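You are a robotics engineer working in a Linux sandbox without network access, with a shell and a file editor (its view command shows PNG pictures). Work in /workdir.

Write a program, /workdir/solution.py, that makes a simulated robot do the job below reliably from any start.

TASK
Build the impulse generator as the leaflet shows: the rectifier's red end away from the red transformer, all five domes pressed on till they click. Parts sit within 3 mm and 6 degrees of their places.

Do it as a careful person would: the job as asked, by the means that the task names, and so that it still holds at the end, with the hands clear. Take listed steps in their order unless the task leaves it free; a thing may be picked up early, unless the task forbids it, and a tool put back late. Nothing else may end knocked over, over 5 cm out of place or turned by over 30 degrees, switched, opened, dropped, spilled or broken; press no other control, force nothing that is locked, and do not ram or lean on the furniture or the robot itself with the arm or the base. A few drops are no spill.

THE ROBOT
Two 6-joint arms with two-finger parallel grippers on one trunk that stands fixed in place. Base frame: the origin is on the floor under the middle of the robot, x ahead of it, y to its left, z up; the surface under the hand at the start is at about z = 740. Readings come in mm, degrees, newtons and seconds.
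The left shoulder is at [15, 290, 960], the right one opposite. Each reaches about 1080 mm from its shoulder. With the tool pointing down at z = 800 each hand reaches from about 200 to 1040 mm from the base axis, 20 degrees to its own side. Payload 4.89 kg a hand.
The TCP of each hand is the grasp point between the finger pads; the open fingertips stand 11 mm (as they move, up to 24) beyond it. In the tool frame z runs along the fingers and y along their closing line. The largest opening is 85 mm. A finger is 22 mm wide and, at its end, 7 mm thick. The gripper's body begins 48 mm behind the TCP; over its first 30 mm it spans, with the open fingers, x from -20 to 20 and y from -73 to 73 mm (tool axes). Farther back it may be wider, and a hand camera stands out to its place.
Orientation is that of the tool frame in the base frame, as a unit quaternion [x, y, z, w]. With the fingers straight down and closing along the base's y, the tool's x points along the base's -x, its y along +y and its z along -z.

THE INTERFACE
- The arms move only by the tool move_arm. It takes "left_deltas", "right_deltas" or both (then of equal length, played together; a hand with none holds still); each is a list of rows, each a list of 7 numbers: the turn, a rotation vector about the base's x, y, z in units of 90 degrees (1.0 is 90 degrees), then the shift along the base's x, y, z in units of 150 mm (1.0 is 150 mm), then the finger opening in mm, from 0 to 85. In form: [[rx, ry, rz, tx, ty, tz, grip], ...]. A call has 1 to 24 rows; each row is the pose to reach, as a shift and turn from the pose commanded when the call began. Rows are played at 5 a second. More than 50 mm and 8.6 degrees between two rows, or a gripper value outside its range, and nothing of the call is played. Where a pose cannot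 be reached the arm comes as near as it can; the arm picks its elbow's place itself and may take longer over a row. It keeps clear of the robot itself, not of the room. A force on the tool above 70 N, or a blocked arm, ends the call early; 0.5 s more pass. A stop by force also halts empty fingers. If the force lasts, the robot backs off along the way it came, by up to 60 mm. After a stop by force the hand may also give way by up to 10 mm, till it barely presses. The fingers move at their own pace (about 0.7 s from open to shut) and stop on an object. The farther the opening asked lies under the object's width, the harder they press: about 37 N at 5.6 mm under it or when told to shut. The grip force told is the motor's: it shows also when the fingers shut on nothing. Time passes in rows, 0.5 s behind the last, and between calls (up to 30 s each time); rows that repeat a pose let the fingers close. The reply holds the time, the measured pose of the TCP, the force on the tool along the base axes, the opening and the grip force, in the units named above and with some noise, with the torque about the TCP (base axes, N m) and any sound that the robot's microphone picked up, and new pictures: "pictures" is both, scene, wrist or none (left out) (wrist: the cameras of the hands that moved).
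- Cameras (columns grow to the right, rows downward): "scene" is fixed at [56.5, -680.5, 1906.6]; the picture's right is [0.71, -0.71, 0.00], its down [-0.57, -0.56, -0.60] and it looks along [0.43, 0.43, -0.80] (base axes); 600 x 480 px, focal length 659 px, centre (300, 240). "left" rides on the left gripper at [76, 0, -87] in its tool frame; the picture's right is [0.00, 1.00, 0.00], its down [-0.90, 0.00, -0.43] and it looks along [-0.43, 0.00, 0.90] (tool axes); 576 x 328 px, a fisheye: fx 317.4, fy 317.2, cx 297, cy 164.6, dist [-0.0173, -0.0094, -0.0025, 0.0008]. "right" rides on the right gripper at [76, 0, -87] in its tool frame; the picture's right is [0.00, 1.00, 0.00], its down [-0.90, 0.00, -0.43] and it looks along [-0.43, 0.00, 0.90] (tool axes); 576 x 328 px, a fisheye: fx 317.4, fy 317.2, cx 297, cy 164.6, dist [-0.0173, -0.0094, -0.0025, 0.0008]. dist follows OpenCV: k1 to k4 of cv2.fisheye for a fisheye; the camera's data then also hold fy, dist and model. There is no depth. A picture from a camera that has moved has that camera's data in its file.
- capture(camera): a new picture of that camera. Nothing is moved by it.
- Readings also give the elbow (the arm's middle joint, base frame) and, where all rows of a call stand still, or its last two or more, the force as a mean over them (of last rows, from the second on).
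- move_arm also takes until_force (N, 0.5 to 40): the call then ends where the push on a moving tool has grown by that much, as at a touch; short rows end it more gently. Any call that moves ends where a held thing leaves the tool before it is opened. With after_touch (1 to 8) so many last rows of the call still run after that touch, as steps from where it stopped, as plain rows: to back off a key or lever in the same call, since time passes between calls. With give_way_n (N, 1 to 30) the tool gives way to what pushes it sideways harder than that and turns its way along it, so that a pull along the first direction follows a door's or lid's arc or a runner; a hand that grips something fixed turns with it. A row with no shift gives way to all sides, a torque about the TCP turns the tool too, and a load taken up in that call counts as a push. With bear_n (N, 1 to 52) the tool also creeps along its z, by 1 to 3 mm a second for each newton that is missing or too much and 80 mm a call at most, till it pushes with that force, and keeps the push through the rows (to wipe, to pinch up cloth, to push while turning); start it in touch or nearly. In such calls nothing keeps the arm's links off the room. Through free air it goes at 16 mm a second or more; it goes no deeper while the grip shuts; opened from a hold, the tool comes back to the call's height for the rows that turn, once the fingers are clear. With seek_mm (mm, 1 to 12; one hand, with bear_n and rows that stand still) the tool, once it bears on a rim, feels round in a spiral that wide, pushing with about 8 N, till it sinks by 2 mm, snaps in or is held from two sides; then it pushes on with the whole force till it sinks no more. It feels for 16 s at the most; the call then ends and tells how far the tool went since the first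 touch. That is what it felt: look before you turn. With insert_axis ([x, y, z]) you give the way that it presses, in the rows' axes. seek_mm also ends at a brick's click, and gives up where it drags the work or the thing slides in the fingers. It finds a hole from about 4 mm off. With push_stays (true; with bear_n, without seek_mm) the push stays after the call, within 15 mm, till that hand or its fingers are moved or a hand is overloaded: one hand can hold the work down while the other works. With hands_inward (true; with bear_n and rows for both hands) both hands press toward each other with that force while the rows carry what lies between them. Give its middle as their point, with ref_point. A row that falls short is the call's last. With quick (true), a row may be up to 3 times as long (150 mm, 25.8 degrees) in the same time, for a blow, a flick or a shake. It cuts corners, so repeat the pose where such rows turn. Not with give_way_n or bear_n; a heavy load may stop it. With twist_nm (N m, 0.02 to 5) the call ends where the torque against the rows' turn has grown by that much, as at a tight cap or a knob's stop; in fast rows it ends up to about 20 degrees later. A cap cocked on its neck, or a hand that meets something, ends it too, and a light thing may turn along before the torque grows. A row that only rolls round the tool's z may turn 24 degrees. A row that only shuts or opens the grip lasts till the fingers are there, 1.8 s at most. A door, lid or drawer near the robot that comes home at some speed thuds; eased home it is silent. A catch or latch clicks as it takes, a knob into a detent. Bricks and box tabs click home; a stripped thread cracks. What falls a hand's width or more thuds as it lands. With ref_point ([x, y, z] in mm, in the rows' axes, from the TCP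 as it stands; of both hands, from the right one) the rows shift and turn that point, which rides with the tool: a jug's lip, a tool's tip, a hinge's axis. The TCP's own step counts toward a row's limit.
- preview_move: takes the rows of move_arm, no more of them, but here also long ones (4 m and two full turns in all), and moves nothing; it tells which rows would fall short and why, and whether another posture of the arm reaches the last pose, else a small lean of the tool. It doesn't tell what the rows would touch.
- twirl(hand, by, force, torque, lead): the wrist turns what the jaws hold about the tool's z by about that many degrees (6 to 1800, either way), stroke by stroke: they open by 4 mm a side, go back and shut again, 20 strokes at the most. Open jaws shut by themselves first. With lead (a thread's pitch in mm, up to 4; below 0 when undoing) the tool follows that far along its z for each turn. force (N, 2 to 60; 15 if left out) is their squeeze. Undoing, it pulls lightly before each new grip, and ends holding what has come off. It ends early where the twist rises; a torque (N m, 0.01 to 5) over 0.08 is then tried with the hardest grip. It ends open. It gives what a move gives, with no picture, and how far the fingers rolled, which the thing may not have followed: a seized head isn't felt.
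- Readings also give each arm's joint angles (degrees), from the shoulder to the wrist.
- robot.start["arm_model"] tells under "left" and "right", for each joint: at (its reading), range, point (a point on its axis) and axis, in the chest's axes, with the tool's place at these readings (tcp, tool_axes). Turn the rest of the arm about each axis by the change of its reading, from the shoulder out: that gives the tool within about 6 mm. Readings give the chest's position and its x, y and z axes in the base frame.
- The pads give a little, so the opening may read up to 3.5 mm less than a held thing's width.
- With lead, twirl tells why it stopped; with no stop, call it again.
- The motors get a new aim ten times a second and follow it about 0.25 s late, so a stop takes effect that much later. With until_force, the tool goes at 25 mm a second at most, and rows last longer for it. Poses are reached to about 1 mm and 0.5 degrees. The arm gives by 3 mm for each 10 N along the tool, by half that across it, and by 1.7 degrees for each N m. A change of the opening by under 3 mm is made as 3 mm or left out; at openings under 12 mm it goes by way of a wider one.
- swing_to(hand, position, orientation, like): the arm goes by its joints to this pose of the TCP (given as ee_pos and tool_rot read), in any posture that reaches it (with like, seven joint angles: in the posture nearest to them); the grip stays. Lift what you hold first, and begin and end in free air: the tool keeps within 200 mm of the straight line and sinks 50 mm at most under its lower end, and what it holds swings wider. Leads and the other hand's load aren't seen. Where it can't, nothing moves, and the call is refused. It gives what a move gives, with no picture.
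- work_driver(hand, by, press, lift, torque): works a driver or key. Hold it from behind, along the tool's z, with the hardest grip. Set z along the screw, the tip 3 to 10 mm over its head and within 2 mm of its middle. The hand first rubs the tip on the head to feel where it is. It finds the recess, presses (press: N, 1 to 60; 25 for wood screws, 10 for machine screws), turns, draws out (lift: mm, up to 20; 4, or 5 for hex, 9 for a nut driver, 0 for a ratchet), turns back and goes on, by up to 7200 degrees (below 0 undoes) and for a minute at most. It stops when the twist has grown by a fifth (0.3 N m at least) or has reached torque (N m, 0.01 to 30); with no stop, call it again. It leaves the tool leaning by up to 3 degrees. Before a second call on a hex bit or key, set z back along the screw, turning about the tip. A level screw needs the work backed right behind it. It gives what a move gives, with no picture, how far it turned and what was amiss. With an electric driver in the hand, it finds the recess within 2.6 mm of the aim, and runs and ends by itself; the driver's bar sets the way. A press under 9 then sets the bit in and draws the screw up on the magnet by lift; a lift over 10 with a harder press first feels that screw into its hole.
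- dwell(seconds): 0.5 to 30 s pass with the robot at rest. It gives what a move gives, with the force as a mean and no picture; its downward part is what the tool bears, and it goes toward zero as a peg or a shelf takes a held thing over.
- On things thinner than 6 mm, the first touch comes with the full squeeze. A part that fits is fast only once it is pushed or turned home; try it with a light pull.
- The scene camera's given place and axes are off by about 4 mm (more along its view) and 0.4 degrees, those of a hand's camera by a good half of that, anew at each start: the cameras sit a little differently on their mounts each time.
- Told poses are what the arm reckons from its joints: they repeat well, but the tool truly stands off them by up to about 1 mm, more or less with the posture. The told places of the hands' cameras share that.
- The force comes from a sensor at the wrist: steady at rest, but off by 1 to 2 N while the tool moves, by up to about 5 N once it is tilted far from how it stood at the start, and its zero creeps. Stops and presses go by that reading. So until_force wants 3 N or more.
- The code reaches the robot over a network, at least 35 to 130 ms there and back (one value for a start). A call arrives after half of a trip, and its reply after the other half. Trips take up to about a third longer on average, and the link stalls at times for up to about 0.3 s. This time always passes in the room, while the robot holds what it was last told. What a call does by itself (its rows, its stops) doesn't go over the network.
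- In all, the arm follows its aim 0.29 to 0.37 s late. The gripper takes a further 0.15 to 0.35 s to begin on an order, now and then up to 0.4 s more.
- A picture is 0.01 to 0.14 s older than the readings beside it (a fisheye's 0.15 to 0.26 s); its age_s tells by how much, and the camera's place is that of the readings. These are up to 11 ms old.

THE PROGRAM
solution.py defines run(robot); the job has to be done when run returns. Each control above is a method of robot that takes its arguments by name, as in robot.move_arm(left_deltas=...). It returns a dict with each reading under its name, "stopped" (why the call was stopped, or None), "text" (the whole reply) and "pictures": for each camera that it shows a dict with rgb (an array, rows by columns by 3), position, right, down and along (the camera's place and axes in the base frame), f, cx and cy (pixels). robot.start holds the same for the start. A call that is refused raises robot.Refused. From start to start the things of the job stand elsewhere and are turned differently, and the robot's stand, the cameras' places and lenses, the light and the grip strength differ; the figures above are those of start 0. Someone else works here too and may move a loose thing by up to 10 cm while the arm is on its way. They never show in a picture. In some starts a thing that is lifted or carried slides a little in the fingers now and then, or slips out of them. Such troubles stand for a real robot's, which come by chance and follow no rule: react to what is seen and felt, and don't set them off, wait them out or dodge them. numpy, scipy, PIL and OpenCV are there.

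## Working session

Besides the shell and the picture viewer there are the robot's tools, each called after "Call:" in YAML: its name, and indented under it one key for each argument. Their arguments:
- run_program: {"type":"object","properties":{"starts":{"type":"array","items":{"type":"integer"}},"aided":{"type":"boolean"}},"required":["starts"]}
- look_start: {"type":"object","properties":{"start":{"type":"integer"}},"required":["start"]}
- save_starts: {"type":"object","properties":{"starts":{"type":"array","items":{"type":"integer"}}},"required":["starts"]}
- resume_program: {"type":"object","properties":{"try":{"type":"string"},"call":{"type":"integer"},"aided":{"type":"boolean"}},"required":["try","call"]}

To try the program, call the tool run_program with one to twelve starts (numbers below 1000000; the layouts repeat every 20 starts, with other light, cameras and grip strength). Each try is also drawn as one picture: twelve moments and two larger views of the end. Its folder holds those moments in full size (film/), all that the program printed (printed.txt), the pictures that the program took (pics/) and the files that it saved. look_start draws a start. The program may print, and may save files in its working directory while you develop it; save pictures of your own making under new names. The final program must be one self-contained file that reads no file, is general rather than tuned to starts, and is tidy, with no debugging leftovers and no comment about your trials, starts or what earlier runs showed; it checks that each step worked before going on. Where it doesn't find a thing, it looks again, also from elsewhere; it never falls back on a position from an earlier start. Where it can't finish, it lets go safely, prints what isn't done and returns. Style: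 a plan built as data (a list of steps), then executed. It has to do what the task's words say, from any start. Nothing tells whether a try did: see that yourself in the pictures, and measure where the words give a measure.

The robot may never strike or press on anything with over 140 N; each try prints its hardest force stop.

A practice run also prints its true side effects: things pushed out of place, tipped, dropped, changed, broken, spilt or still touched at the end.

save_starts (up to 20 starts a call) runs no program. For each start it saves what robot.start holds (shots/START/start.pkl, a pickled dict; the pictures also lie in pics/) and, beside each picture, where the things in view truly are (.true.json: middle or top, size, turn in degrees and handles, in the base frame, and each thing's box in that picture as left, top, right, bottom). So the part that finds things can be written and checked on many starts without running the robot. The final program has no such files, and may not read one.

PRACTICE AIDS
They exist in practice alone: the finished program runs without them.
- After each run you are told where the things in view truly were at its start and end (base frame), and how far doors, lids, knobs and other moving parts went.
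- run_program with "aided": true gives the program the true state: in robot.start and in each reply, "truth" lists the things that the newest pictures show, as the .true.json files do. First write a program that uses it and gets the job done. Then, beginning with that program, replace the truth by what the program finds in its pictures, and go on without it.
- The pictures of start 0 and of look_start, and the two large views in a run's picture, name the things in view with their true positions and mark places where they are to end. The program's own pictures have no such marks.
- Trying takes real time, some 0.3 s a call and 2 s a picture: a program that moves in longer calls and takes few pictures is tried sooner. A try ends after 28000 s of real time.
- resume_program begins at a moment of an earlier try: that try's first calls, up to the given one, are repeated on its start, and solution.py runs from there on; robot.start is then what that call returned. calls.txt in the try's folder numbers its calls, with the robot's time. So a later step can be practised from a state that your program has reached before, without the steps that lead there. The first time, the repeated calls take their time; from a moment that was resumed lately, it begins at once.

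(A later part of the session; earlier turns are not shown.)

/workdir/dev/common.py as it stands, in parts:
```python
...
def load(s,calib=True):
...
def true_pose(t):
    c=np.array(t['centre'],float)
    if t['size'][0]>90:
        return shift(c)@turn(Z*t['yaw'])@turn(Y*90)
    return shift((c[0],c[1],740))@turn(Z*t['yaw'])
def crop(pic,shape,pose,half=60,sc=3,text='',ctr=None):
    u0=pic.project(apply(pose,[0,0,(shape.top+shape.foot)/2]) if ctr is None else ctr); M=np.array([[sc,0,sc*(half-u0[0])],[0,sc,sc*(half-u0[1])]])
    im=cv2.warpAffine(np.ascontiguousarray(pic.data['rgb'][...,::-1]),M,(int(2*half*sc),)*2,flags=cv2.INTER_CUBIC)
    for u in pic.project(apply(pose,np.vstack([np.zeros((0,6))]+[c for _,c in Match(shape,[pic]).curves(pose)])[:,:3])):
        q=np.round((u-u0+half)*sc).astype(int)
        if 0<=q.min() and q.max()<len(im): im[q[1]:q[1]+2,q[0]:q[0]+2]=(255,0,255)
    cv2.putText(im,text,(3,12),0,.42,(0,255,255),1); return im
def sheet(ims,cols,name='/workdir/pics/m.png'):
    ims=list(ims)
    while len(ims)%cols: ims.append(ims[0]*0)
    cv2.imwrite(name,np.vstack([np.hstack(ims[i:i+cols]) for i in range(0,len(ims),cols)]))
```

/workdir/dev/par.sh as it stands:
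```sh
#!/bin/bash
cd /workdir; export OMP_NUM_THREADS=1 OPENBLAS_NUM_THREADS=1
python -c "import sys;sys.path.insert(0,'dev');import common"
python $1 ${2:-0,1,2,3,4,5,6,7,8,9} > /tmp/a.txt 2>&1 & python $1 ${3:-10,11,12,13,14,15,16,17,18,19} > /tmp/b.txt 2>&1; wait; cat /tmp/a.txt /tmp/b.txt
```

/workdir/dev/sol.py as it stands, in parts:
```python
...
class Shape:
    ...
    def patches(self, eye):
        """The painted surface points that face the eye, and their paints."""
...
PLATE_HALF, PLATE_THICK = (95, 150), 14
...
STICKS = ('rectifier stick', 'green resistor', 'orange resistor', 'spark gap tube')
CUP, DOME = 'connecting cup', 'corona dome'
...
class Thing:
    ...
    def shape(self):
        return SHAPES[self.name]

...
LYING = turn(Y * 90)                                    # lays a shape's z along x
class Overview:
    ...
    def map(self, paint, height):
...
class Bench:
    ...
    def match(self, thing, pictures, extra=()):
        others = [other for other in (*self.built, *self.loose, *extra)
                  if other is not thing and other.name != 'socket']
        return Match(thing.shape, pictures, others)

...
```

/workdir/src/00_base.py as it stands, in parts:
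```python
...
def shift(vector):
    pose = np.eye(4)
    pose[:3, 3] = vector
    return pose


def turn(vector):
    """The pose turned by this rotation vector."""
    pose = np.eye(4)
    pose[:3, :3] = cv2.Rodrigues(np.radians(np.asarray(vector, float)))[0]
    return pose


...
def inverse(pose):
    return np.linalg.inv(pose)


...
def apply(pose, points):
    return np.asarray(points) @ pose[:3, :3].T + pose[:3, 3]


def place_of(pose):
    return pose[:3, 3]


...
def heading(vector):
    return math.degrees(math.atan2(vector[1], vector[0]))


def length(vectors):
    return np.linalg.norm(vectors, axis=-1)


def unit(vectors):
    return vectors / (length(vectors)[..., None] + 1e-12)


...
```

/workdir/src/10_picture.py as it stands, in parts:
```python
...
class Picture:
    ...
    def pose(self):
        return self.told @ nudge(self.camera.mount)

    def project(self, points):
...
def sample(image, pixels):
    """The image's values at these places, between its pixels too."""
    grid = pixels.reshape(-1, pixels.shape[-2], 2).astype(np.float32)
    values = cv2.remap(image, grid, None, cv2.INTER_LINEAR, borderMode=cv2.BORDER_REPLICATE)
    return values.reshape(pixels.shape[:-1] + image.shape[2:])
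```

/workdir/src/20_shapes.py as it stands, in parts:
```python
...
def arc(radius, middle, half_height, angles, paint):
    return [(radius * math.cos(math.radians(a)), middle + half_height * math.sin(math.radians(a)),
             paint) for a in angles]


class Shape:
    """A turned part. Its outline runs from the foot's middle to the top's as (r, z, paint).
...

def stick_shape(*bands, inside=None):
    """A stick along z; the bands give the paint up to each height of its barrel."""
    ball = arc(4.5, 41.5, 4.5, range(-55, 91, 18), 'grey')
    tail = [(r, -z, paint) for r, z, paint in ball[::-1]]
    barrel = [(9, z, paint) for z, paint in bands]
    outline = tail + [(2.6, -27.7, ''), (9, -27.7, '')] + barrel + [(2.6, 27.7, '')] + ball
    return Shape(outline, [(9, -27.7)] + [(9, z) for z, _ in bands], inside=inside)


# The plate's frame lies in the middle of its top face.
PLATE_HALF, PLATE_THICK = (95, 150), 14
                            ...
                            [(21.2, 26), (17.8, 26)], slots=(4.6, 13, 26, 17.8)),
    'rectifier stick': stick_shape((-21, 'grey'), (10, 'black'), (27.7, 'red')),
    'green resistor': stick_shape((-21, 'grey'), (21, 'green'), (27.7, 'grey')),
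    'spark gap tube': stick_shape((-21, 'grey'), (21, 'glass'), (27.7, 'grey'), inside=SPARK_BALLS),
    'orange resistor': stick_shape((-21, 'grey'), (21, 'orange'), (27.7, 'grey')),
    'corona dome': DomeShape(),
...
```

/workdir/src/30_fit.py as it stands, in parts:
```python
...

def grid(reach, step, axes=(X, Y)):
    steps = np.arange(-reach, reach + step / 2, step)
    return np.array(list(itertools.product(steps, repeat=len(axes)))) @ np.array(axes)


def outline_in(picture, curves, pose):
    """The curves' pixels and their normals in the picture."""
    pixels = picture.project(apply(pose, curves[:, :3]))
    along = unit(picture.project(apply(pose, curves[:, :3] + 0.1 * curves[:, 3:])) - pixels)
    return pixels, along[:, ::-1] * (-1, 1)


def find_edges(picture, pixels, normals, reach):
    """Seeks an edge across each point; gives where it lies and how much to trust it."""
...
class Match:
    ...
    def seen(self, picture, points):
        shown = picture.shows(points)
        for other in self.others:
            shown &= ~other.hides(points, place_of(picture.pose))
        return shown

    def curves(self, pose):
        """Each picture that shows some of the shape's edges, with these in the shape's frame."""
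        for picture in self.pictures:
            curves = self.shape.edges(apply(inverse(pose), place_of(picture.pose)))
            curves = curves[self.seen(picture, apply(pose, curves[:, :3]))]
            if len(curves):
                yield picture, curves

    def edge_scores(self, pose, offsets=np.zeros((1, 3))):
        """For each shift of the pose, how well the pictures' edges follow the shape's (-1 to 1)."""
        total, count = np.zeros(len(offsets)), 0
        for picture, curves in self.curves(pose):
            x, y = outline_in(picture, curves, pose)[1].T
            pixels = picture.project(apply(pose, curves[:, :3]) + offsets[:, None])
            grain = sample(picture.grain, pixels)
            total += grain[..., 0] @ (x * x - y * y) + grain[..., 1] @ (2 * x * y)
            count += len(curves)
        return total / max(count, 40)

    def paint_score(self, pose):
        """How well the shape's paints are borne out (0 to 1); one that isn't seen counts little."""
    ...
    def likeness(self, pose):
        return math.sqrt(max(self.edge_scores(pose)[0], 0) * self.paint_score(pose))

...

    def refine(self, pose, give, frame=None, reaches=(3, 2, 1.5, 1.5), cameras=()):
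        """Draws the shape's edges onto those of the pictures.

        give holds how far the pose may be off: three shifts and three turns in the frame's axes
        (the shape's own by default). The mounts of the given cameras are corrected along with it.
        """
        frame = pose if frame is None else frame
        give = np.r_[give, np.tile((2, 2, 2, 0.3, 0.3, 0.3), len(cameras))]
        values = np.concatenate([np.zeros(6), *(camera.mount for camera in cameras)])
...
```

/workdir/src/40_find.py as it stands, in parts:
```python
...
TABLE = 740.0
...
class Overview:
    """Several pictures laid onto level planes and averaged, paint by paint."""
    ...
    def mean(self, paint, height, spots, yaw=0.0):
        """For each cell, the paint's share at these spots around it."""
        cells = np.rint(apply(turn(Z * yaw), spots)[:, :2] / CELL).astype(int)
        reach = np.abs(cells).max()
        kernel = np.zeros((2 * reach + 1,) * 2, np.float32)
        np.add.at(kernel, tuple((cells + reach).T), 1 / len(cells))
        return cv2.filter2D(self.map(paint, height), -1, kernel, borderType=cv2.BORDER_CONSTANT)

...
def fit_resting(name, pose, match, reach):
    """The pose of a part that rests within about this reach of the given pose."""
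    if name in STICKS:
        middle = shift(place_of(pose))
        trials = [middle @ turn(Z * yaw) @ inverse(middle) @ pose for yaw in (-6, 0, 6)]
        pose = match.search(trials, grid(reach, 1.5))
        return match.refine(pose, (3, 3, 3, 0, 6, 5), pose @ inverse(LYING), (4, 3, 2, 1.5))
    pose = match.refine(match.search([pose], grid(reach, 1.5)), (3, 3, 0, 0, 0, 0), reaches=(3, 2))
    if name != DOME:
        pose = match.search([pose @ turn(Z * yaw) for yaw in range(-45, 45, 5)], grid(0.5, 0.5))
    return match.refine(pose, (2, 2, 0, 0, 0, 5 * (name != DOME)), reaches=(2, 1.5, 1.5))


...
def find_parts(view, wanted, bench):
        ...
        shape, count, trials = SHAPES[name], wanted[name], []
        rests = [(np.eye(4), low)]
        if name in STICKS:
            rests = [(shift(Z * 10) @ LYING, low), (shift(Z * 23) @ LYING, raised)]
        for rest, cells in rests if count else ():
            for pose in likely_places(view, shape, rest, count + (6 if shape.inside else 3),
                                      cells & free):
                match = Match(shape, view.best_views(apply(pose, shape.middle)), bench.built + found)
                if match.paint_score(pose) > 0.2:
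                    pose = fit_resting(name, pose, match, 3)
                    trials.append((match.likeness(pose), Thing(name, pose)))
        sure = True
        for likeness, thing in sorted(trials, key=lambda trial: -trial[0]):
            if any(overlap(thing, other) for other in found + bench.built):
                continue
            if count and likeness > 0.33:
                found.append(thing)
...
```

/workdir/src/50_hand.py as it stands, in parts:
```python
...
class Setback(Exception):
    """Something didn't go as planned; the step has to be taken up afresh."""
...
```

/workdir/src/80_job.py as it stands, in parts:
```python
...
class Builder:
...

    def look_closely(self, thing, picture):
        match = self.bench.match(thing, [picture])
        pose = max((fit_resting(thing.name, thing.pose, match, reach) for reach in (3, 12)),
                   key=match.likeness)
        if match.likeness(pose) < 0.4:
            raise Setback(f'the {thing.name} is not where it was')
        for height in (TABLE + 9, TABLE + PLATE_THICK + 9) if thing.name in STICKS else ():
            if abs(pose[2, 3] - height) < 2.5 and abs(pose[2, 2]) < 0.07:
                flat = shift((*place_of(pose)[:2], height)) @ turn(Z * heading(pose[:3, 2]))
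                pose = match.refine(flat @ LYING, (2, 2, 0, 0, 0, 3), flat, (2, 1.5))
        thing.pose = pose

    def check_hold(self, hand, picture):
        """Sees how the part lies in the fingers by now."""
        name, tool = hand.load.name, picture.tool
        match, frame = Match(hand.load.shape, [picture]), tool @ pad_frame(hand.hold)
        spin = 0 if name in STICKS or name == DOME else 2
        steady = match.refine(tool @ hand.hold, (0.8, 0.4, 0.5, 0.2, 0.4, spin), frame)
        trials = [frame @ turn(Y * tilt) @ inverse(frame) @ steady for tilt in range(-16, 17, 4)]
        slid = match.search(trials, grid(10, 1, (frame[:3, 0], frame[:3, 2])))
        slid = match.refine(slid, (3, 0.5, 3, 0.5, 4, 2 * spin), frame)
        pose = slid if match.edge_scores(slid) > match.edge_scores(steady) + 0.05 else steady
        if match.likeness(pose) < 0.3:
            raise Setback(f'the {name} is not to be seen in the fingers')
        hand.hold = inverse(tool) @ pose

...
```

```bash
cd /workdir && cat > dev/t_stick.py <<'E'
from common import *
import collections
for s in map(int,sys.argv[1].split(',')):
    d=load(s); B=pickle.load(open(f'dev/found{s}.pkl','rb')); view=Overview(d['survey'])
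    for t in B.loose:
        if t.name not in STICKS: continue
        es=[e for e in d['log'] if e['tag']=='close' and e['thing']['name']==t.name and length(t.middle-e['thing']['centre'])<15]
        if not es: continue
        e=es[0]; c=np.array(e['thing']['centre']); out=[]
        m=B.match(t,[e['pic'] for e in es])
        for r in (3,12):
            p=fit_resting(t.name,t.pose,m,r); out.append((place_of(p)-c).round(1)); out.append(round(math.degrees(math.asin(p[2,2])),1)); out.append(round(m.likeness(p),2))
        print(s,t.name[:5],c[2],*out, 'cam',[(place_of(e['pic'].pose)-c).round(0) for e in es])
E
bash dev/par.sh dev/t_stick.py 0,1,2,3,4 10,11,12,18,19 | sed 's/array//g'
```

```text
0 recti 749.0 [-0.7 -0.  -0.4] 0.4 0.55 [-0.7 -0.  -0.4] 0.4 0.55 cam [([ -4.,  72., 220.]), ([-72.,  -4., 219.])]
0 green 749.0 [-0.2 -0.5 -1.5] -2.2 0.62 [-0.2 -0.5 -1.5] -2.2 0.62 cam [([-31., -64., 220.]), ([-66.,  31., 220.])]
0 orang 749.0 [-0.4 -0.6 -0.8] 2.2 0.54 [-0.4 -0.6 -0.8] 2.2 0.54 cam [([ -1.,  73., 219.]), ([-73.,  -0., 220.])]
0 spark 763.0 [-0.1 -0.  -2.1] -1.3 0.63 [-0.1 -0.  -2.1] -1.3 0.63 cam [([-72.,  12., 206.]), ([-12., -71., 206.])]
1 recti 749.0 [-0.   0.1  0. ] -0.8 0.66 [-0.   0.1  0. ] -0.8 0.66 cam [([-25., -71., 223.]), ([-71.,  26., 223.])]
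1 green 749.0 [ 0.5  0.4 -0.8] -2.5 0.64 [ 0.5  0.4 -0.8] -2.5 0.64 cam [([-65.,  39., 223.]), ([-38., -65., 223.])]
1 orang 763.0 [-0.1  0.3 -1. ] 3.5 0.68 [-0.1  0.3 -1. ] 3.5 0.68 cam [([-16.,  74., 209.]), ([-74., -16., 209.])]
1 spark 749.0 [ 0.1  0.5 -0.5] -2.8 0.61 [ 0.1  0.5 -0.5] -2.8 0.61 cam [([-49., -57., 223.]), ([-57.,  49., 223.])]
2 recti 763.0 [ 0.1  0.2 -0.9] 4.2 0.54 [ 0.1  0.2 -0.9] 4.2 0.54 cam [([-55.,  53., 211.]), ([-52., -55., 211.])]
2 green 749.0 [-0.3 -0.2  0.1] -1.8 0.62 [-0.3 -0.2  0.1] -1.8 0.62 cam [([-18., -74., 224.]), ([-74.,  18., 225.])]
2 orang 749.0 [ 0.4 -0.4 -1.3] 1.5 0.58 [ 0.4 -0.4 -1.3] 1.5 0.58 cam [([ -7.,  76., 225.]), ([-76.,  -7., 225.])]
2 spark 763.0 [ 0.5 -0.1 -0.5] -1.5 0.58 [ 0.5 -0.1 -0.5] -1.5 0.58 cam [([-65.,  40., 211.]), ([-39., -65., 211.])]
3 recti 763.0 [-0.1  0.1 -1.1] 3.5 0.62 [-0.1  0.1 -1.1] 3.5 0.62 cam [([-27.,  75., 210.]), ([-74., -26., 210.])]
3 green 763.0 [-0.4  0.  -1.5] -2.2 0.62 [-0.4  0.  -1.5] -2.2 0.62 cam [([-30.,  74., 211.]), ([-73., -31., 210.])]
3 orang 749.0 [-0.5 -0.  -0.4] 2.7 0.64 [-0.5 -0.  -0.4] 2.7 0.64 cam [([ -4., -78., 224.]), ([-79.,   4., 225.])]
3 spark 749.0 [-0.1  0.1 -1.6] -2.6 0.59 [-0.1  0.1 -1.6] -2.6 0.59 cam [([-77., -18., 224.]), ([-18.,  78., 224.])]
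4 recti 749.0 [ 0.6  0.2 -1.5] -1.3 0.66 [ 0.6  0.2 -1.5] -1.3 0.66 cam [([-73.,  13., 221.]), ([-13., -73., 221.])]
4 green 749.0 [-0.3  0.5 -0.4] 1.9 0.65 [-0.3  0.5 -0.4] 1.9 0.65 cam [([-75.,   6., 221.]), ([ -5., -74., 221.])]
4 orang 763.0 [-11.4   1.1  -6.5] 1.7 0.35 [-13.9   1.1  -5.9] -9.7 0.32 cam [([-18., -72., 207.]), ([-72.,  18., 207.])]
4 spark 766.0 [ 0.2  0.1 -1.4] -1.9 0.5 [ 0.2  0.1 -1.4] -1.9 0.5 cam [([  3.,  74., 204.]), ([-74.,   3., 204.])]
10 recti 763.0 [ 0.1  0.1 -2.4] -0.2 0.59 [ 0.1  0.1 -2.4] -0.2 0.59 cam [([-15., -73., 207.]), ([-73.,  15., 207.])]
10 green 757.0 [-0.1  0.5 -1.4] -5.1 0.55 [-0.1  0.5 -1.4] -5.1 0.55 cam [([-64.,  38., 213.]), ([-38., -65., 213.])]
10 orang 749.0 [-0.9  0.2  1. ] -4.6 0.6 [-0.9  0.2  1. ] -4.6 0.6 cam [([-39., -64., 222.]), ([-64.,  39., 221.])]
10 spark 763.0 [-0.5 -0.5 -1. ] -5.2 0.5 [-0.5 -0.5 -1. ] -5.2 0.5 cam [([-68., -32., 207.]), ([-31.,  68., 207.])]
11 recti 753.0 [ 0.1 -0.6 -0.3] -11.3 0.69 [ 0.1 -0.6 -0.3] -11.3 0.69 cam [([-60., -45., 218.]), ([-45.,  60., 218.])]
11 green 763.0 [ 1.  -0.7 -1.6] -3.1 0.61 [ 1.  -0.7 -1.6] -3.1 0.61 cam [([-68., -31., 208.]), ([-32.,  68., 207.])]
11 orang 749.0 [ 0.7 -0.6 -0.7] -1.8 0.67 [ 0.7 -0.6 -0.7] -1.8 0.67 cam [([-69.,  30., 222.]), ([-29., -69., 221.])]
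11 spark 758.0 [ 0.1 -0.1  0.2] 19.6 0.63 [ 0.1 -0.1  0.2] 19.6 0.63 cam [([-73., -13., 213.]), ([-13.,  74., 213.])]
12 recti 749.0 [-0.6  0.1 -0.2] 1.4 0.66 [-0.6  0.1 -0.2] 1.4 0.66 cam [([ -2., -75., 219.]), ([-75.,   2., 218.])]
12 green 749.0 [ 0.  -0.  -1.3] 3.3 0.66 [ 0.  -0.  -1.3] 3.3 0.66 cam [([-75.,  -7., 218.]), ([ -7.,  76., 218.])]
12 orang 765.0 [ 0.4 -0.2 -0.6] -2.3 0.65 [ 0.4 -0.2 -0.6] -2.3 0.65 cam [([-75.,   2., 203.]), ([ -1., -75., 202.])]
12 spark 763.0 [-0.1 -0.5 -0.8] 1.5 0.6 [-0.1 -0.5 -0.8] 1.5 0.6 cam [([-37., -65., 204.]), ([-65.,  38., 204.])]
18 recti 763.0 [ 0.6 -0.6 -0.6] 3.8 0.66 [ 0.6 -0.6 -0.6] 3.8 0.66 cam [([-53., -55., 208.]), ([-55.,  52., 209.])]
18 green 763.0 [ 0.5  0.  -1.5] -1.0 0.59 [ 0.5  0.  -1.5] -1.0 0.59 cam [([ -7., -76., 208.]), ([-76.,   8., 208.])]
18 orang 749.0 [ 0.1  0.4 -1.8] -4.3 0.65 [ 0.1  0.4 -1.8] -4.3 0.65 cam [([-73., -24., 223.]), ([-24.,  73., 222.])]
18 spark 749.0 [ 0.1  0.6 -0.8] -1.9 0.64 [ 0.1  0.6 -0.8] -1.9 0.64 cam [([-13., -75., 222.]), ([-75.,  13., 222.])]
19 recti 763.0 [ 0.4 -0.7 -1.2] -3.0 0.66 [ 0.4 -0.7 -1.2] -3.0 0.66 cam [([-75., -11., 205.]), ([-11.,  76., 205.])]
19 orang 749.0 [ 0.1 -0.2 -1.1] 2.3 0.66 [ 0.1 -0.2 -1.1] 2.3 0.66 cam [([-75.,  13., 219.]), ([-13., -75., 219.])]
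19 spark 749.0 [ 1.3 -0.3 -1. ] -1.4 0.65 [ 1.3 -0.3 -1. ] -1.4 0.65 cam [([-76.,   5., 219.]), ([ -4., -76., 219.])]
```

```bash
cd /workdir && cat > dev/t_stick2.py <<'E'
from common import *
import collections
res=collections.defaultdict(list); ims=[]
for s in range(0,20,2):
    d=load(s); B=pickle.load(open(f'dev/found{s}.pkl','rb'))
    for t in B.loose:
        if t.name not in STICKS: continue
        es=[e for e in d['log'] if e['tag']=='close' and e['thing']['name']==t.name and length(t.middle-e['thing']['centre'])<5]
        if not es or es[0]['thing']['centre'][2] not in (749,763): continue
        flat=shift((*place_of(t.pose)[:2],es[0]['thing']['centre'][2]))@turn(Z*heading(t.pose[:3,2]))
        for e in es:
            m=B.match(t,[e['pic']]); p=m.refine(flat@LYING,(2,2,0,0,0,3),flat,(2,1.5,1.5))
            if len(ims)<12: ims.append(crop(e['pic'],t.shape,p,75,3,f'{s}'))
            for pic,c in m.curves(p):
                px,n=outline_in(pic,c,p); f,tr=find_edges(pic,px,n,2.0); off=((f-px)*n).sum(1)
                # sign: outward radially or along the axis
                rad=unit(c[:,:3]*(1,1,0)); ax=Z*np.sign(c[:,2:3])
                dr=((pic.project(apply(p,c[:,:3]+rad))-px)*n).sum(1); dz=((pic.project(apply(p,c[:,:3]+ax))-px)*n).sum(1)
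                for k in range(len(c)):
                    if tr[k]<.5: continue
                    z=c[k,2]; r=length(c[k,:2])
                    if abs(dz[k])>abs(dr[k]) and abs(dz[k])>.8: res[(t.name[:3] if abs(z)<25 else '','z',int(round(abs(z) if abs(z)>25 else z)))].append(off[k]/dz[k])
                    elif abs(dr[k])>.8: res[(t.name[:3] if abs(z)<21 else '','r',int(round(abs(z)/4)*4) if abs(z)>21 else 0,round(r))].append(off[k]/dr[k])
for k in sorted(res,key=str):
    v=np.array(res[k])
    if len(v)>25: print(k,len(v),np.percentile(v,[25,50,75]).round(2))
sheet(ims,4)
E
python dev/t_stick2.py
```

```text
('', 'r', 0, 9) 480 [-1.11 -0.42  0.17]
('', 'r', 20, 9) 240 [-0.95 -0.46  0.01]
('', 'r', 24, 9) 714 [-1.11 -0.64  0.08]
('', 'r', 28, 3) 403 [-0.23  0.08  0.38]
('', 'r', 28, 9) 466 [-1.41 -0.74 -0.05]
('', 'r', 32, 3) 521 [-0.17  0.08  0.36]
('', 'r', 36, 3) 825 [-0.19  0.06  0.33]
('', 'r', 40, 4) 548 [-0.75 -0.3   0.04]
('', 'r', 44, 3) 270 [-1.3  -0.75 -0.09]
('', 'r', 44, 4) 540 [-0.91 -0.43 -0.  ]
('', 'z', 28) 1969 [-1.21 -0.57 -0.07]
('', 'z', 38) 285 [-0.48  0.02  0.71]
('', 'z', 45) 198 [-1.22 -0.62 -0.17]
('', 'z', 46) 61 [-1.17 -0.65 -0.06]
('gre', 'r', 0, 9) 945 [-0.01  0.21  0.48]
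('gre', 'z', -21) 263 [-0.63 -0.11  0.63]
('gre', 'z', 21) 263 [-0.68 -0.17  0.36]
('ora', 'r', 0, 9) 860 [0.02 0.19 0.39]
('ora', 'z', -21) 249 [-0.81 -0.32  0.26]
('ora', 'z', 21) 235 [-0.68 -0.18  0.44]
('rec', 'r', 0, 9) 975 [-0.22  0.12  0.47]
('rec', 'z', -21) 292 [-1.21 -0.56  0.3 ]
('rec', 'z', 10) 331 [-0.37 -0.11  0.11]
('spa', 'r', 0, 3) 86 [-0.51  0.04  0.76]
('spa', 'r', 0, 4) 221 [-0.32  0.24  0.84]
('spa', 'r', 0, 5) 140 [-0.43  0.01  0.66]
('spa', 'r', 0, 9) 930 [-0.16  0.02  0.26]
('spa', 'z', -21) 257 [-0.71 -0.01  0.49]
('spa', 'z', -4) 33 [-0.27  0.42  1.  ]
('spa', 'z', 12) 26 [-0.68 -0.27  0.14]
('spa', 'z', 21) 269 [-0.81  0.01  0.74]
('spa', 'z', 4) 35 [-0.63  0.02  0.4 ]
```

View /workdir/pics/m.png

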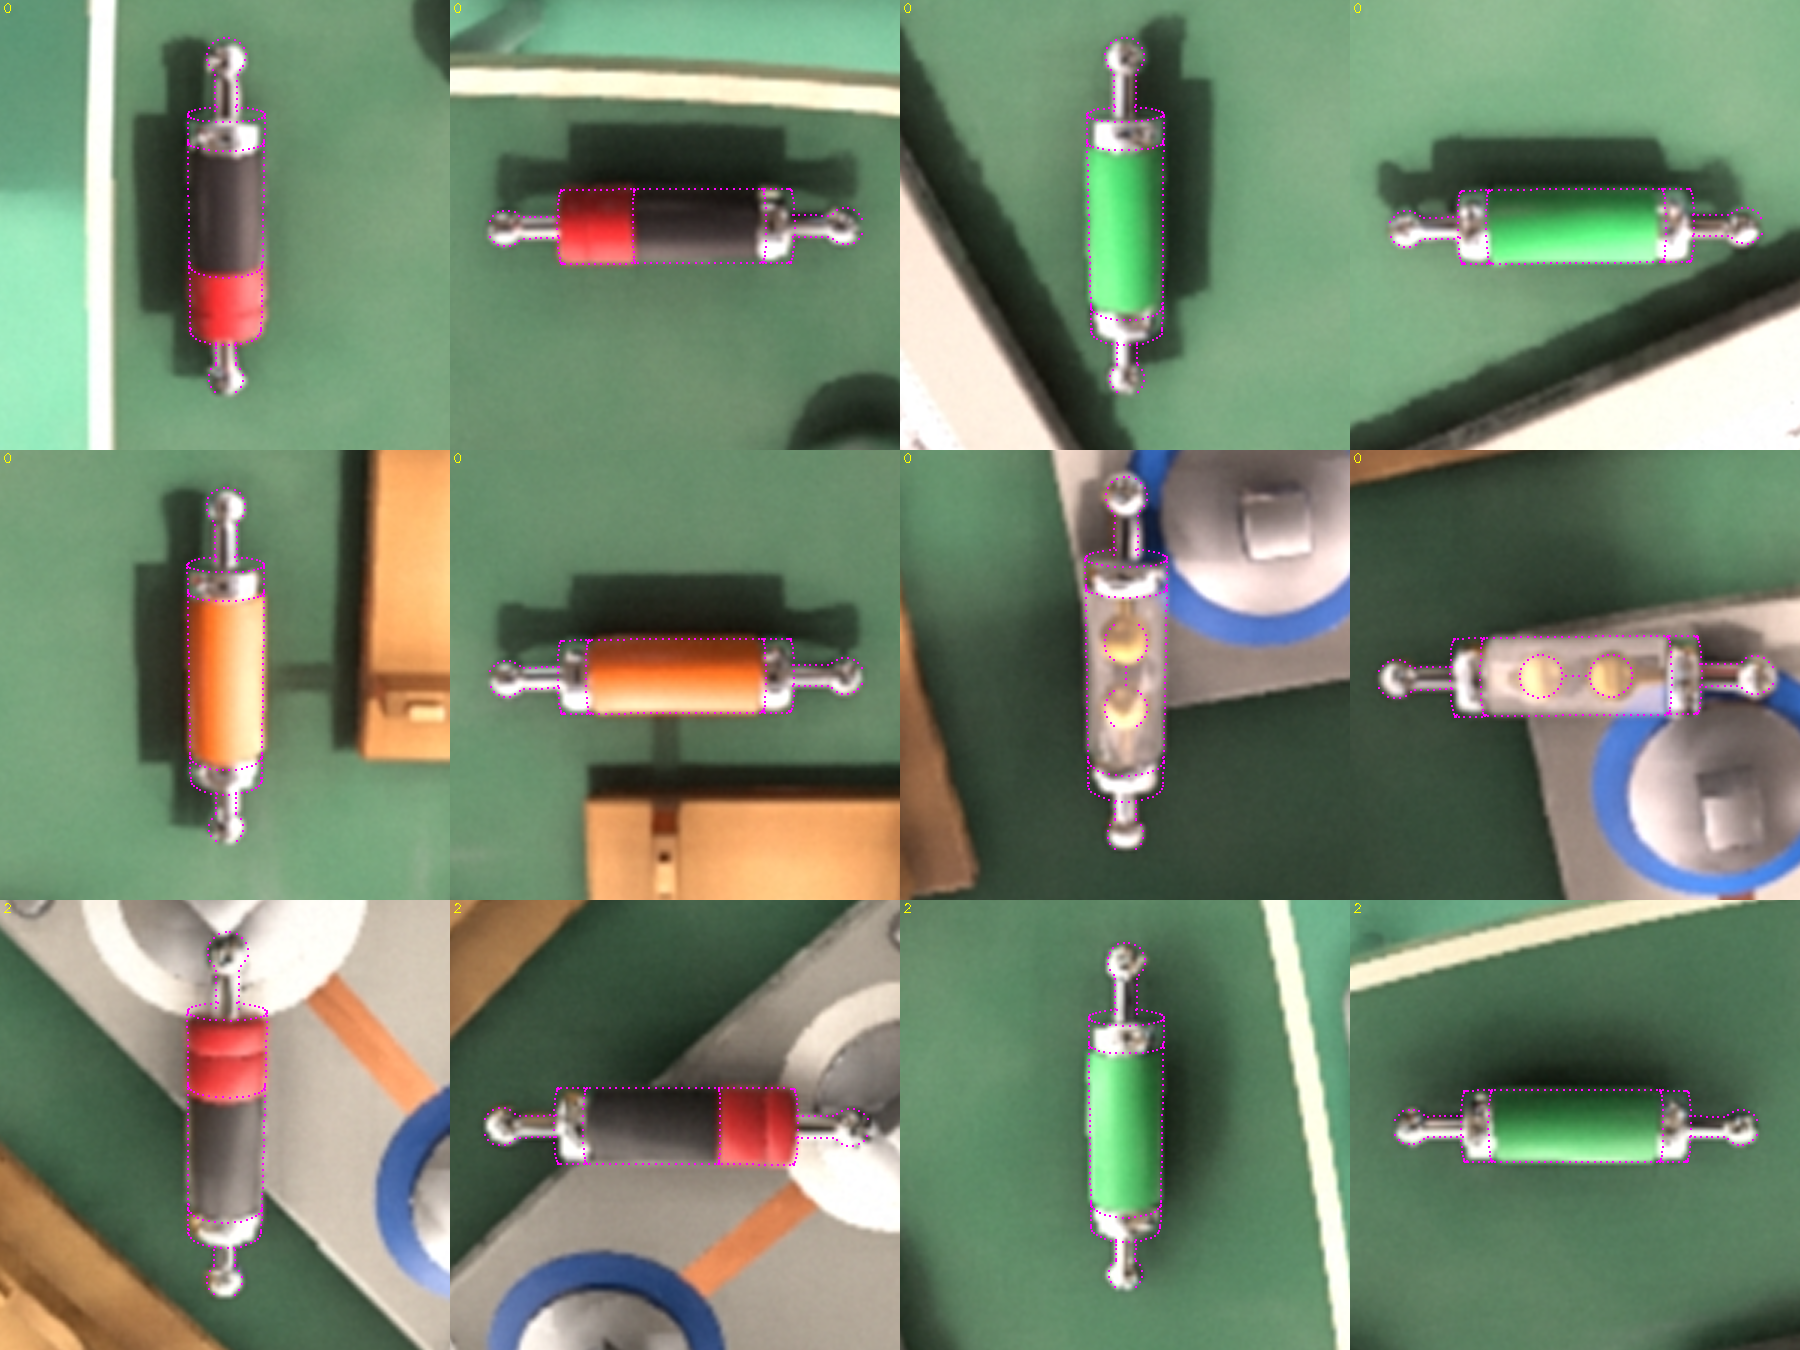

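```bash
cd /workdir && python - <<'E'
import re
p='src/20_shapes.py'; s=open(p).read()
old=s[s.index("def stick_shape"):s.index("# The plate's frame")]
new='''def stick_shape(*bands, inside=None):
    """A stick along z; the bands give the paint up to each height of its barrel."""
    ball = arc(4.1, 41.4, 4.1, range(-50, 91, 20), 'grey')
    tail = [(r, -z, paint) for r, z, paint in ball[::-1]]
    barrel = [(9, z, paint) for z, paint in bands]
    outline = tail + [(2.6, -27.1, ''), (8.4, -27.1, '')] + barrel + [(2.6, 27.1, '')] + ball
    return Shape(outline, [(8.4, -27.1)] + [(9, z) for z, _ in bands], inside=inside)


'''
s=s.replace(old,new).replace("(27.7, 'red')","(27.3, 'red')").replace("(27.7, 'grey')","(27.1, 'grey')")
open(p,'w').write(s)
E
bash dev/par.sh dev/t_stick.py 0,1,2,3,4 10,11,12,18,19 | sed 's/array//g' | cut -c1-75
cat > dev/v9.py <<'E'
from common import *
s=4; d=load(s); B=pickle.load(open(f'dev/found{s}.pkl','rb')); view=Overview(d['survey'])
t=[t for t in B.loose if t.name=='orange resistor'][0]
es=[e for e in d['log'] if e['tag']=='close' and e['thing']['name']==t.name]
tp=true_pose(es[0]['thing']); m=B.match(t,[e['pic'] for e in es]); print(m.likeness(tp),m.edge_scores(tp),m.paint_score(tp),m.edge_scores(t.pose),m.paint_score(t.pose))
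sheet([crop(e['pic'],t.shape,p,75,3) for e in es for p in (t.pose,tp)],4)
E
python dev/v9.py
```

```text
0 recti 749.0 [-0.7 -0.2 -0.3] 1.8 0.55 [-0.7 -0.2 -0.3] 1.8 0.55 cam [([ -
0 green 749.0 [-0.3 -0.6 -0.7] -0.5 0.61 [-0.3 -0.6 -0.7] -0.5 0.61 cam [([
0 orang 749.0 [-0.6 -0.4 -0. ] 1.0 0.54 [-0.6 -0.4 -0. ] 1.0 0.54 cam [([ -
0 spark 763.0 [-0.2 -0.1 -1.2] -0.4 0.62 [-0.2 -0.1 -1.2] -0.4 0.62 cam [([
1 recti 749.0 [-0.1  0.2  0.4] -0.6 0.65 [-0.1  0.2  0.4] -0.6 0.65 cam [([
1 green 749.0 [0.2 0.3 0.4] -0.9 0.63 [0.2 0.3 0.4] -0.9 0.63 cam [([-65., 
1 orang 763.0 [-0.2  0.3 -0.1] 1.0 0.69 [-0.2  0.3 -0.1] 1.0 0.69 cam [([-1
1 spark 749.0 [-0.1  0.4  0.6] -1.2 0.63 [-0.1  0.4  0.6] -1.2 0.63 cam [([
2 recti 763.0 [0.  0.1 0.2] 3.2 0.54 [0.  0.1 0.2] 3.2 0.54 cam [([-55.,  5
2 green 749.0 [-0.3 -0.2  0.8] -0.7 0.61 [-0.3 -0.2  0.8] -0.7 0.61 cam [([
2 orang 749.0 [ 0.3 -0.2 -0.8] 0.2 0.57 [ 0.3 -0.2 -0.8] 0.2 0.57 cam [([ -
2 spark 763.0 [ 0.3  0.  -0.3] -1.5 0.58 [ 0.3  0.  -0.3] -1.5 0.58 cam [([
3 recti 763.0 [-0.3  0.  -0.1] 1.6 0.61 [-0.3  0.  -0.1] 1.6 0.61 cam [([-2
3 green 763.0 [-0.6  0.2 -0.9] -2.7 0.61 [-0.6  0.2 -0.9] -2.7 0.61 cam [([
3 orang 749.0 [-0.5  0.4  0. ] 0.4 0.65 [-0.5  0.4  0. ] 0.4 0.65 cam [([ -
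3 spark 749.0 [-0.1  0.1 -1.1] -1.1 0.58 [-0.1  0.1 -1.1] -1.1 0.58 cam [([
4 recti 749.0 [ 0.3  0.1 -0.4] -0.0 0.65 [ 0.3  0.1 -0.4] -0.0 0.65 cam [([
4 green 749.0 [-0.2  0.2  0.7] 0.1 0.65 [-0.2  0.2  0.7] 0.1 0.65 cam [([-7
4 orang 763.0 [-11.4  -0.1  -3.8] 7.1 0.34 [-11.4  -0.1  -3.8] 7.1 0.34 cam
4 spark 766.0 [ 0.2  0.6 -1. ] -2.7 0.5 [ 0.2  0.6 -1. ] -2.7 0.5 cam [([  
10 recti 763.0 [ 0.  -0.1 -1.8] 0.0 0.59 [ 0.  -0.1 -1.8] 0.0 0.59 cam [([-
10 green 757.0 [-0.3  0.5 -0.9] -5.1 0.54 [-0.3  0.5 -0.9] -5.1 0.54 cam [(
10 orang 749.0 [-0.7  0.4  1.2] -2.5 0.61 [-0.7  0.4  1.2] -2.5 0.61 cam [(
10 spark 763.0 [-0.6 -0.4  0. ] -3.9 0.5 [-0.6 -0.4  0. ] -3.9 0.5 cam [([-
11 recti 753.0 [-0.  -0.6  0.5] -10.7 0.7 [-0.  -0.6  0.5] -10.7 0.7 cam [(
11 green 763.0 [ 0.7 -0.8 -1.2] -3.7 0.61 [ 0.7 -0.8 -1.2] -3.7 0.61 cam [(
11 orang 749.0 [ 0.2 -0.5  0.1] -0.8 0.66 [ 0.2 -0.5  0.1] -0.8 0.66 cam [(
11 spark 758.0 [-0.1 -0.2  0.4] 20.0 0.65 [-0.1 -0.2  0.4] 20.0 0.65 cam [(
12 recti 749.0 [-0.6 -0.2 -0.1] 1.8 0.67 [-0.6 -0.2 -0.1] 1.8 0.67 cam [([ 
12 green 749.0 [ 0.1  0.1 -0.4] 1.0 0.66 [ 0.1  0.1 -0.4] 1.0 0.66 cam [([-
12 orang 765.0 [ 0.2 -0.2 -0.2] -1.8 0.65 [ 0.2 -0.2 -0.2] -1.8 0.65 cam [(
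12 spark 763.0 [-0.2 -0.5 -0.4] 0.9 0.61 [-0.2 -0.5 -0.4] 0.9 0.61 cam [([-
18 recti 763.0 [ 0.8 -0.3 -0.2] 1.8 0.65 [ 0.8 -0.3 -0.2] 1.8 0.65 cam [([-
18 green 763.0 [ 0.5 -0.  -0.9] 0.4 0.6 [ 0.5 -0.  -0.9] 0.4 0.6 cam [([ -7
18 orang 749.0 [ 0.2  0.5 -1.4] -3.1 0.65 [ 0.2  0.5 -1.4] -3.1 0.65 cam [(
18 spark 749.0 [ 0.1  0.2 -0.5] -1.6 0.65 [ 0.1  0.2 -0.5] -1.6 0.65 cam [(
19 recti 763.0 [-0.1 -0.7 -0.4] -3.7 0.66 [-0.1 -0.7 -0.4] -3.7 0.66 cam [(
19 orang 749.0 [ 0.  -0.1  0.1] -1.2 0.67 [ 0.  -0.1  0.1] -1.2 0.67 cam [(
19 spark 749.0 [ 1.1 -0.3 -0.8] -1.2 0.64 [ 1.1 -0.3 -0.8] -1.2 0.64 cam [(
0.4975716624613193 [0.44118045] 0.5611707373007683 [0.27208137] 0.5204921866243049
```

View /workdir/pics/m.png

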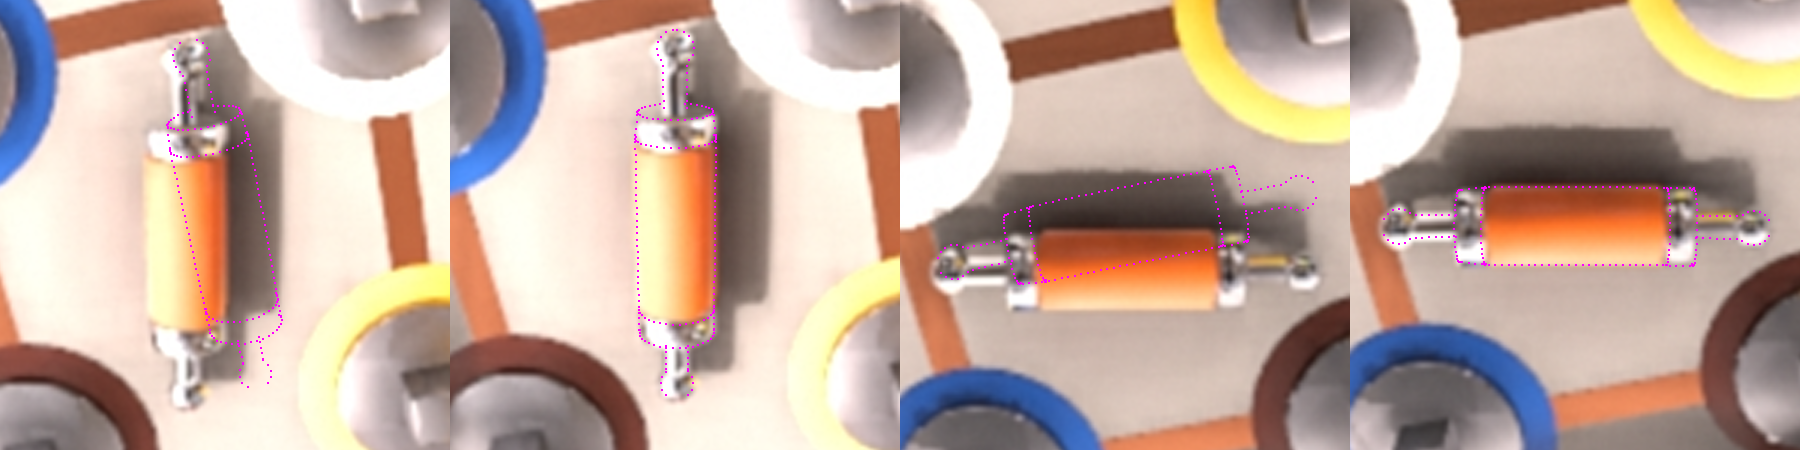

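```bash
cd /workdir && python - <<'E'
p='src/30_fit.py'; s=open(p).read()
old=s[s.index("    def edge_scores"):s.index("    def refine")]
new='''    def edge_scores(self, pose, offsets=IN_PLACE):
        """For each shift of the pose, how well the pictures' edges follow the shape's (-1 to 1)."""
        total, count = np.zeros(len(offsets)), 0
        for picture, curves in self.curves(pose):
            x, y = outline_in(picture, curves, pose)[1].T
            pixels = picture.project(apply(pose, curves[:, :3]) + offsets[:, None])
            grain = sample(picture.grain, pixels)
            total += grain[..., 0] @ (x * x - y * y) + grain[..., 1] @ (2 * x * y)
            count += len(curves)
        return total / max(count, 40)

    def paint_scores(self, pose, offsets=IN_PLACE):
        """For each shift, how well the shape's paints are borne out (0 to 1)."""
        values = {paint: [np.full((len(offsets), 3), 0.2)] for paint in self.shape.paints}
        for picture in self.pictures:
            points, paints = self.shape.patches(apply(inverse(pose), place_of(picture.pose)))
            points = apply(pose, points)
            shown = self.seen(picture, points)
            for paint in set(paints[shown]):
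                pixels = picture.project(points[shown & (paints == paint)] + offsets[:, None])
                values[paint].append(sample(picture.paint(paint), pixels) / 255)
        shares = np.array([np.hstack(found).mean(1) for found in values.values()])
        return (shares.min(0) + shares.mean(0)) / 2

    def scores(self, pose, offsets=IN_PLACE):
        edges = np.maximum(self.edge_scores(pose, offsets), 0)
        return np.sqrt(edges * self.paint_scores(pose, offsets))

    def likeness(self, pose):
        return self.scores(pose)[0]

    def search(self, poses, offsets):
        """The best of these poses, each tried with all the shifts."""
        scores = np.array([self.scores(pose, offsets) for pose in poses])
        which, offset = np.unravel_index(scores.argmax(), scores.shape)
        return shift(offsets[offset]) @ poses[which]

'''
s=s.replace(old,new).replace("def grid(reach","IN_PLACE = np.zeros((1, 3))\n\n\ndef grid(reach")
open(p,'w').write(s)
p='src/40_find.py'; s=open(p).read()
s=s.replace("match.paint_score(pose) > 0.2","match.paint_scores(pose)[0] > 0.2")
s=s.replace("""        trials = [middle @ turn(Z * yaw) @ inverse(middle) @ pose for yaw in (-6, 0, 6)]
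""","""        yaws = range(-18, 19, 6) if reach > 5 else (-6, 0, 6)
        trials = [middle @ turn(Z * yaw) @ inverse(middle) @ pose for yaw in yaws]
""")
s=s.replace("""        pose = match.search([pose @ turn(Z * yaw) for yaw in range(-45, 45, 5)], grid(0.5, 0.5))
""","""        pose = max((pose @ turn(Z * yaw) for yaw in range(-45, 45, 5)),
                   key=lambda trial: match.edge_scores(trial, grid(0.5, 0.5)).max())
""")
open(p,'w').write(s)
E
cat dev/t_find.py
cat > dev/t_close.py <<'E'
from common import *
import collections
class R: pass
errs=collections.defaultdict(list)
for s in map(int,sys.argv[1].split(',')):
    r=R(); r.start=pickle.load(open(f'shots/{s}/start.pkl','rb')); b=Builder(r); B=b.bench=pickle.load(open(f'dev/found{s}.pkl','rb'))
    d=load(s); t0=time.process_time()
    for t in B.loose:
        es=[e for e in d['log'] if e['tag']=='close' and e['thing']['name']==t.name and length(t.middle-e['thing']['centre'])<20]
        p0=t.pose
        for k in range(len(es) if t.name not in STICKS else min(1,len(es))):
            e=es[k]; t.pose=p0
            try: b.look_closely(t,[x['pic'] for x in es] if t.name in STICKS else [e['pic']])
            except Setback as x: print(s,'  close',x); continue
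            er=t.middle-e['thing']['centre']; errs[t.name[:5]].append(length(er[:2]))
            if length(er)>1.9: print(s,'  off',t.name,er.round(1),e['thing']['centre'],k)
    #print(s,time.process_time()-t0)
for k,v in errs.items(): print(k,len(v),np.percentile(v,[50,90,100]).round(2))
E
python - <<'E'
p='/workdir/src/80_job.py'; s=open(p).read()
old=s[s.index("    def look_closely"):s.index("    def check_hold")]
new='''    def look_closely(self, thing, pictures):
        """Sees exactly where a loose part is."""
        match = self.bench.match(thing, pictures)
        pose = max((fit_resting(thing.name, thing.pose, match, reach) for reach in (3, 12)),
                   key=match.likeness)
        if match.likeness(pose) < 0.4:
            raise Setback(f'the {thing.name} is not where it was')
        for height in (TABLE + 9, TABLE + PLATE_THICK + 9) if thing.name in STICKS else ():
            if abs(pose[2, 3] - height) < 2 and abs(pose[2, 2]) < 0.085:
                flat = shift((*place_of(pose)[:2], height)) @ turn(Z * heading(pose[:3, 2]))
                pose = match.refine(flat @ LYING, (2, 2, 0, 0, 0, 3), flat, (2, 1.5))
        thing.pose = pose

'''
open(p,'w').write(s.replace(old,new))
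E
time bash dev/par.sh dev/t_find.py
```

```text
from common import *
for s in map(int,sys.argv[1].split(',')):
    d=load(s); t0=time.process_time(); v=Overview(d['survey']+[e['pic'] for e in d['log'] if e['tag']=='calib']); P=find_plate(v); P.pose=d['plate']
    B=Bench(P,find_table(v,P),find_leaflet(v),find_rack(v)); t1=time.process_time()
    F,D=find_parts(v,B.wanted,B); t2=time.process_time(); B.loose=F
    print(s,(B.table-place_of(P.pose)[:2]).round().tolist(),'leaf',place_of(B.leaflet.pose).round(),len(F),'doubts',len(D),f'{t1-t0:.0f}s {t2-t1:.0f}s',flush=True)
    for t in d['truth']:
        c=[f for f in F if f.name==t['name']]; e=min([length(f.middle-t['centre']) for f in c]+[999])
        if e>2.5: print('   MISS',t['name'],t['centre'],round(e,1),[x.round() for x in D])
    pickle.dump(B,open(f'dev/found{s}.pkl','wb'))
0 [[-215.0, -429.0], [412.0, 429.0]] leaf [ 896. -138.  740.] 18 doubts 1 6s 24s
   MISS corona dome [708.0, -454.0, 752.0] 2.7 [array([896., 207., 757.])]
   MISS corona dome [584.0, -268.0, 752.0] 2.5 [array([896., 207., 757.])]
1 [[-212.0, -428.0], [412.0, 427.0]] leaf [ 900. -128.  740.] 18 doubts 0 6s 21s
2 [[-214.0, -430.0], [512.0, 428.0]] leaf [ 774. -122.  740.] 18 doubts 0 7s 21s
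3 [[-214.0, -428.0], [563.0, 430.0]] leaf [ 749. -175.  740.] 18 doubts 5 6s 21s
   MISS spark gap tube [555.0, -547.0, 749.0] 2.8 [array([ 554., -547.,  752.]), array([ 458., -139.,  758.]), array([ 890., -580.,  745.]), array([631., -57., 751.]), array([ 457., -250.,  761.])]
4 [[-212.0, -428.0], [412.0, 430.0]] leaf [878.  48. 740.] 18 doubts 11 6s 21s
   MISS orange resistor [692.0, -45.0, 763.0] 4.1 [array([689., -45., 760.]), array([ 794., -246.,  765.]), array([ 805., -250.,  750.]), array([994., 447., 749.]), array([1064.,  446.,  748.]), array([1042.,  450.,  749.]), array([1021.,  446.,  750.]), array([1025., -167.,  746.]), array([1040., -432.,  753.]), array([1044.,  450.,  749.]), array([1021.,  446.,  750.])]
5 [[-215.0, -430.0], [556.0, 428.0]] leaf [ 764. -128.  740.] 18 doubts 0 6s 23s
6 [[-214.0, -428.0], [461.0, 430.0]] leaf [859.  84. 740.] 18 doubts 0 6s 23s
7 [[-215.0, -427.0], [511.0, 428.0]] leaf [800.  24. 740.] 18 doubts 0 7s 26s
8 [[-214.0, -428.0], [512.0, 427.0]] leaf [ 823. -159.  740.] 18 doubts 1 7s 26s
9 [[-213.0, -428.0], [462.0, 427.0]] leaf [ 868. -101.  740.] 18 doubts 0 7s 24s
10 [[-215.0, -428.0], [562.0, 430.0]] leaf [759. -28. 740.] 18 doubts 0 6s 20s
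11 [[-213.0, -429.0], [462.0, 429.0]] leaf [862.  23. 740.] 18 doubts 0 6s 22s
   MISS spark gap tube [755.0, -84.0, 758.0] 3.6 []
   MISS corona dome [463.0, 32.0, 752.0] 5.4 []
12 [[-213.0, -427.0], [462.0, 428.0]] leaf [838. -10. 740.] 18 doubts 0 6s 22s
   MISS corona dome [443.0, -146.0, 752.0] 2.6 []
13 [[-213.0, -427.0], [513.0, 428.0]] leaf [ 797. -120.  740.] 18 doubts 0 6s 22s
14 [[-214.0, -429.0], [413.0, 429.0]] leaf [882.  81. 740.] 18 doubts 0 6s 20s
15 [[-212.0, -426.0], [412.0, 429.0]] leaf [914. -64. 740.] 18 doubts 0 6s 23s
16 [[-214.0, -428.0], [512.0, 430.0]] leaf [788.  22. 740.] 18 doubts 0 7s 25s
17 [[-215.0, -429.0], [412.0, 429.0]] leaf [896. -19. 740.] 18 doubts 0 7s 24s
18 [[-212.0, -431.0], [562.0, 427.0]] leaf [688.  71. 740.] 18 doubts 0 7s 23s
19 [[-214.0, -429.0], [362.0, 426.0]] leaf [952. -92. 740.] 18 doubts 0 7s 24s
real	4m58.968s
user	9m48.269s
sys	0m1.017s
```

```bash
cd /workdir && time bash dev/par.sh dev/t_close.py
```

```text
0   off corona dome [-1.6 -1.4  0. ] [708.0, -454.0, 752.0] 0
0   off corona dome [-2.1 -2.1  0. ] [584.0, -268.0, 752.0] 0
3   off corona dome [-1.4 -1.4  0. ] [394.0, -363.0, 752.0] 0
9   off rectifier stick [ 1.1 -0.7 -3. ] [715.0, -390.0, 766.0] 0
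yello 10 [0.54 1.   1.19]
blue  9 [0.74 1.05 1.16]
suppo 9 [0.52 1.09 1.09]
tail  10 [0.59 1.33 1.33]
conne 49 [0.67 1.07 1.69]
recti 10 [0.44 1.32 1.55]
green 10 [0.54 1.08 1.11]
orang 10 [0.32 0.79 0.92]
spark 10 [0.46 0.96 1.13]
coron 28 [1.08 1.86 2.93]
12   off orange resistor [ 0.4  0.1 -2. ] [640.0, 21.0, 765.0] 0
12   off corona dome [-2.4 -1.2  0. ] [443.0, -146.0, 752.0] 0
13   off corona dome [3.2 1.3 0. ] [902.0, -431.0, 752.0] 0
yello 9 [0.55 0.79 0.92]
blue  9 [0.48 0.88 0.97]
suppo 9 [0.47 0.76 0.93]
tail  9 [0.76 1.05 1.2 ]
conne 48 [0.55 0.98 1.09]
recti 10 [0.56 0.7  0.86]
green 9 [0.55 1.05 1.25]
orang 9 [0.7  1.   1.16]
spark 10 [0.64 0.83 1.11]
coron 30 [1.17 1.54 3.48]
real	0m40.839s
user	1m17.390s
sys	0m0.878s
```

```bash
cd /workdir && cat > dev/v10.py <<'E'
from common import *
ims=[]; E=[]
for s in (0,3,12,13,5,7,9,15):
    d=load(s); B=pickle.load(open(f'dev/found{s}.pkl','rb'))
    for t in B.loose:
        if t.name!=DOME: continue
        for e in [e for e in d['log'] if e['tag']=='close' and e['thing']['name']==t.name and length(t.middle-e['thing']['centre'])<20]:
            m=B.match(t,[e['pic']]); tp=true_pose(e['thing'])
            p=max((fit_resting(t.name,t.pose,m,r) for r in (3,12)),key=m.likeness); q=m.refine(tp,(2,2,0,0,0,0),reaches=(2,1.5,1.5))
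            er=apply(inverse(e['pic'].tool),place_of(p))-apply(inverse(e['pic'].tool),place_of(tp)); er2=apply(inverse(e['pic'].tool),place_of(q))-apply(inverse(e['pic'].tool),place_of(tp))
            E.append(np.r_[er[:2],er2[:2]])
            if length(er)>1.6 or len(ims)<4: ims+= [crop(e['pic'],t.shape,p,45,4,f'{s} {er[:2].round(1)} {m.likeness(p):.2f}'),crop(e['pic'],t.shape,tp,45,4,f'true {m.likeness(tp):.2f}')]
print(np.mean(E,0).round(2),np.std(E,0).round(2))
sheet(ims[:16],4)
E
python dev/v10.py
```

```text
[ 0.76 -0.11  0.69 -0.07] [1.23 0.54 0.74 0.49]
```

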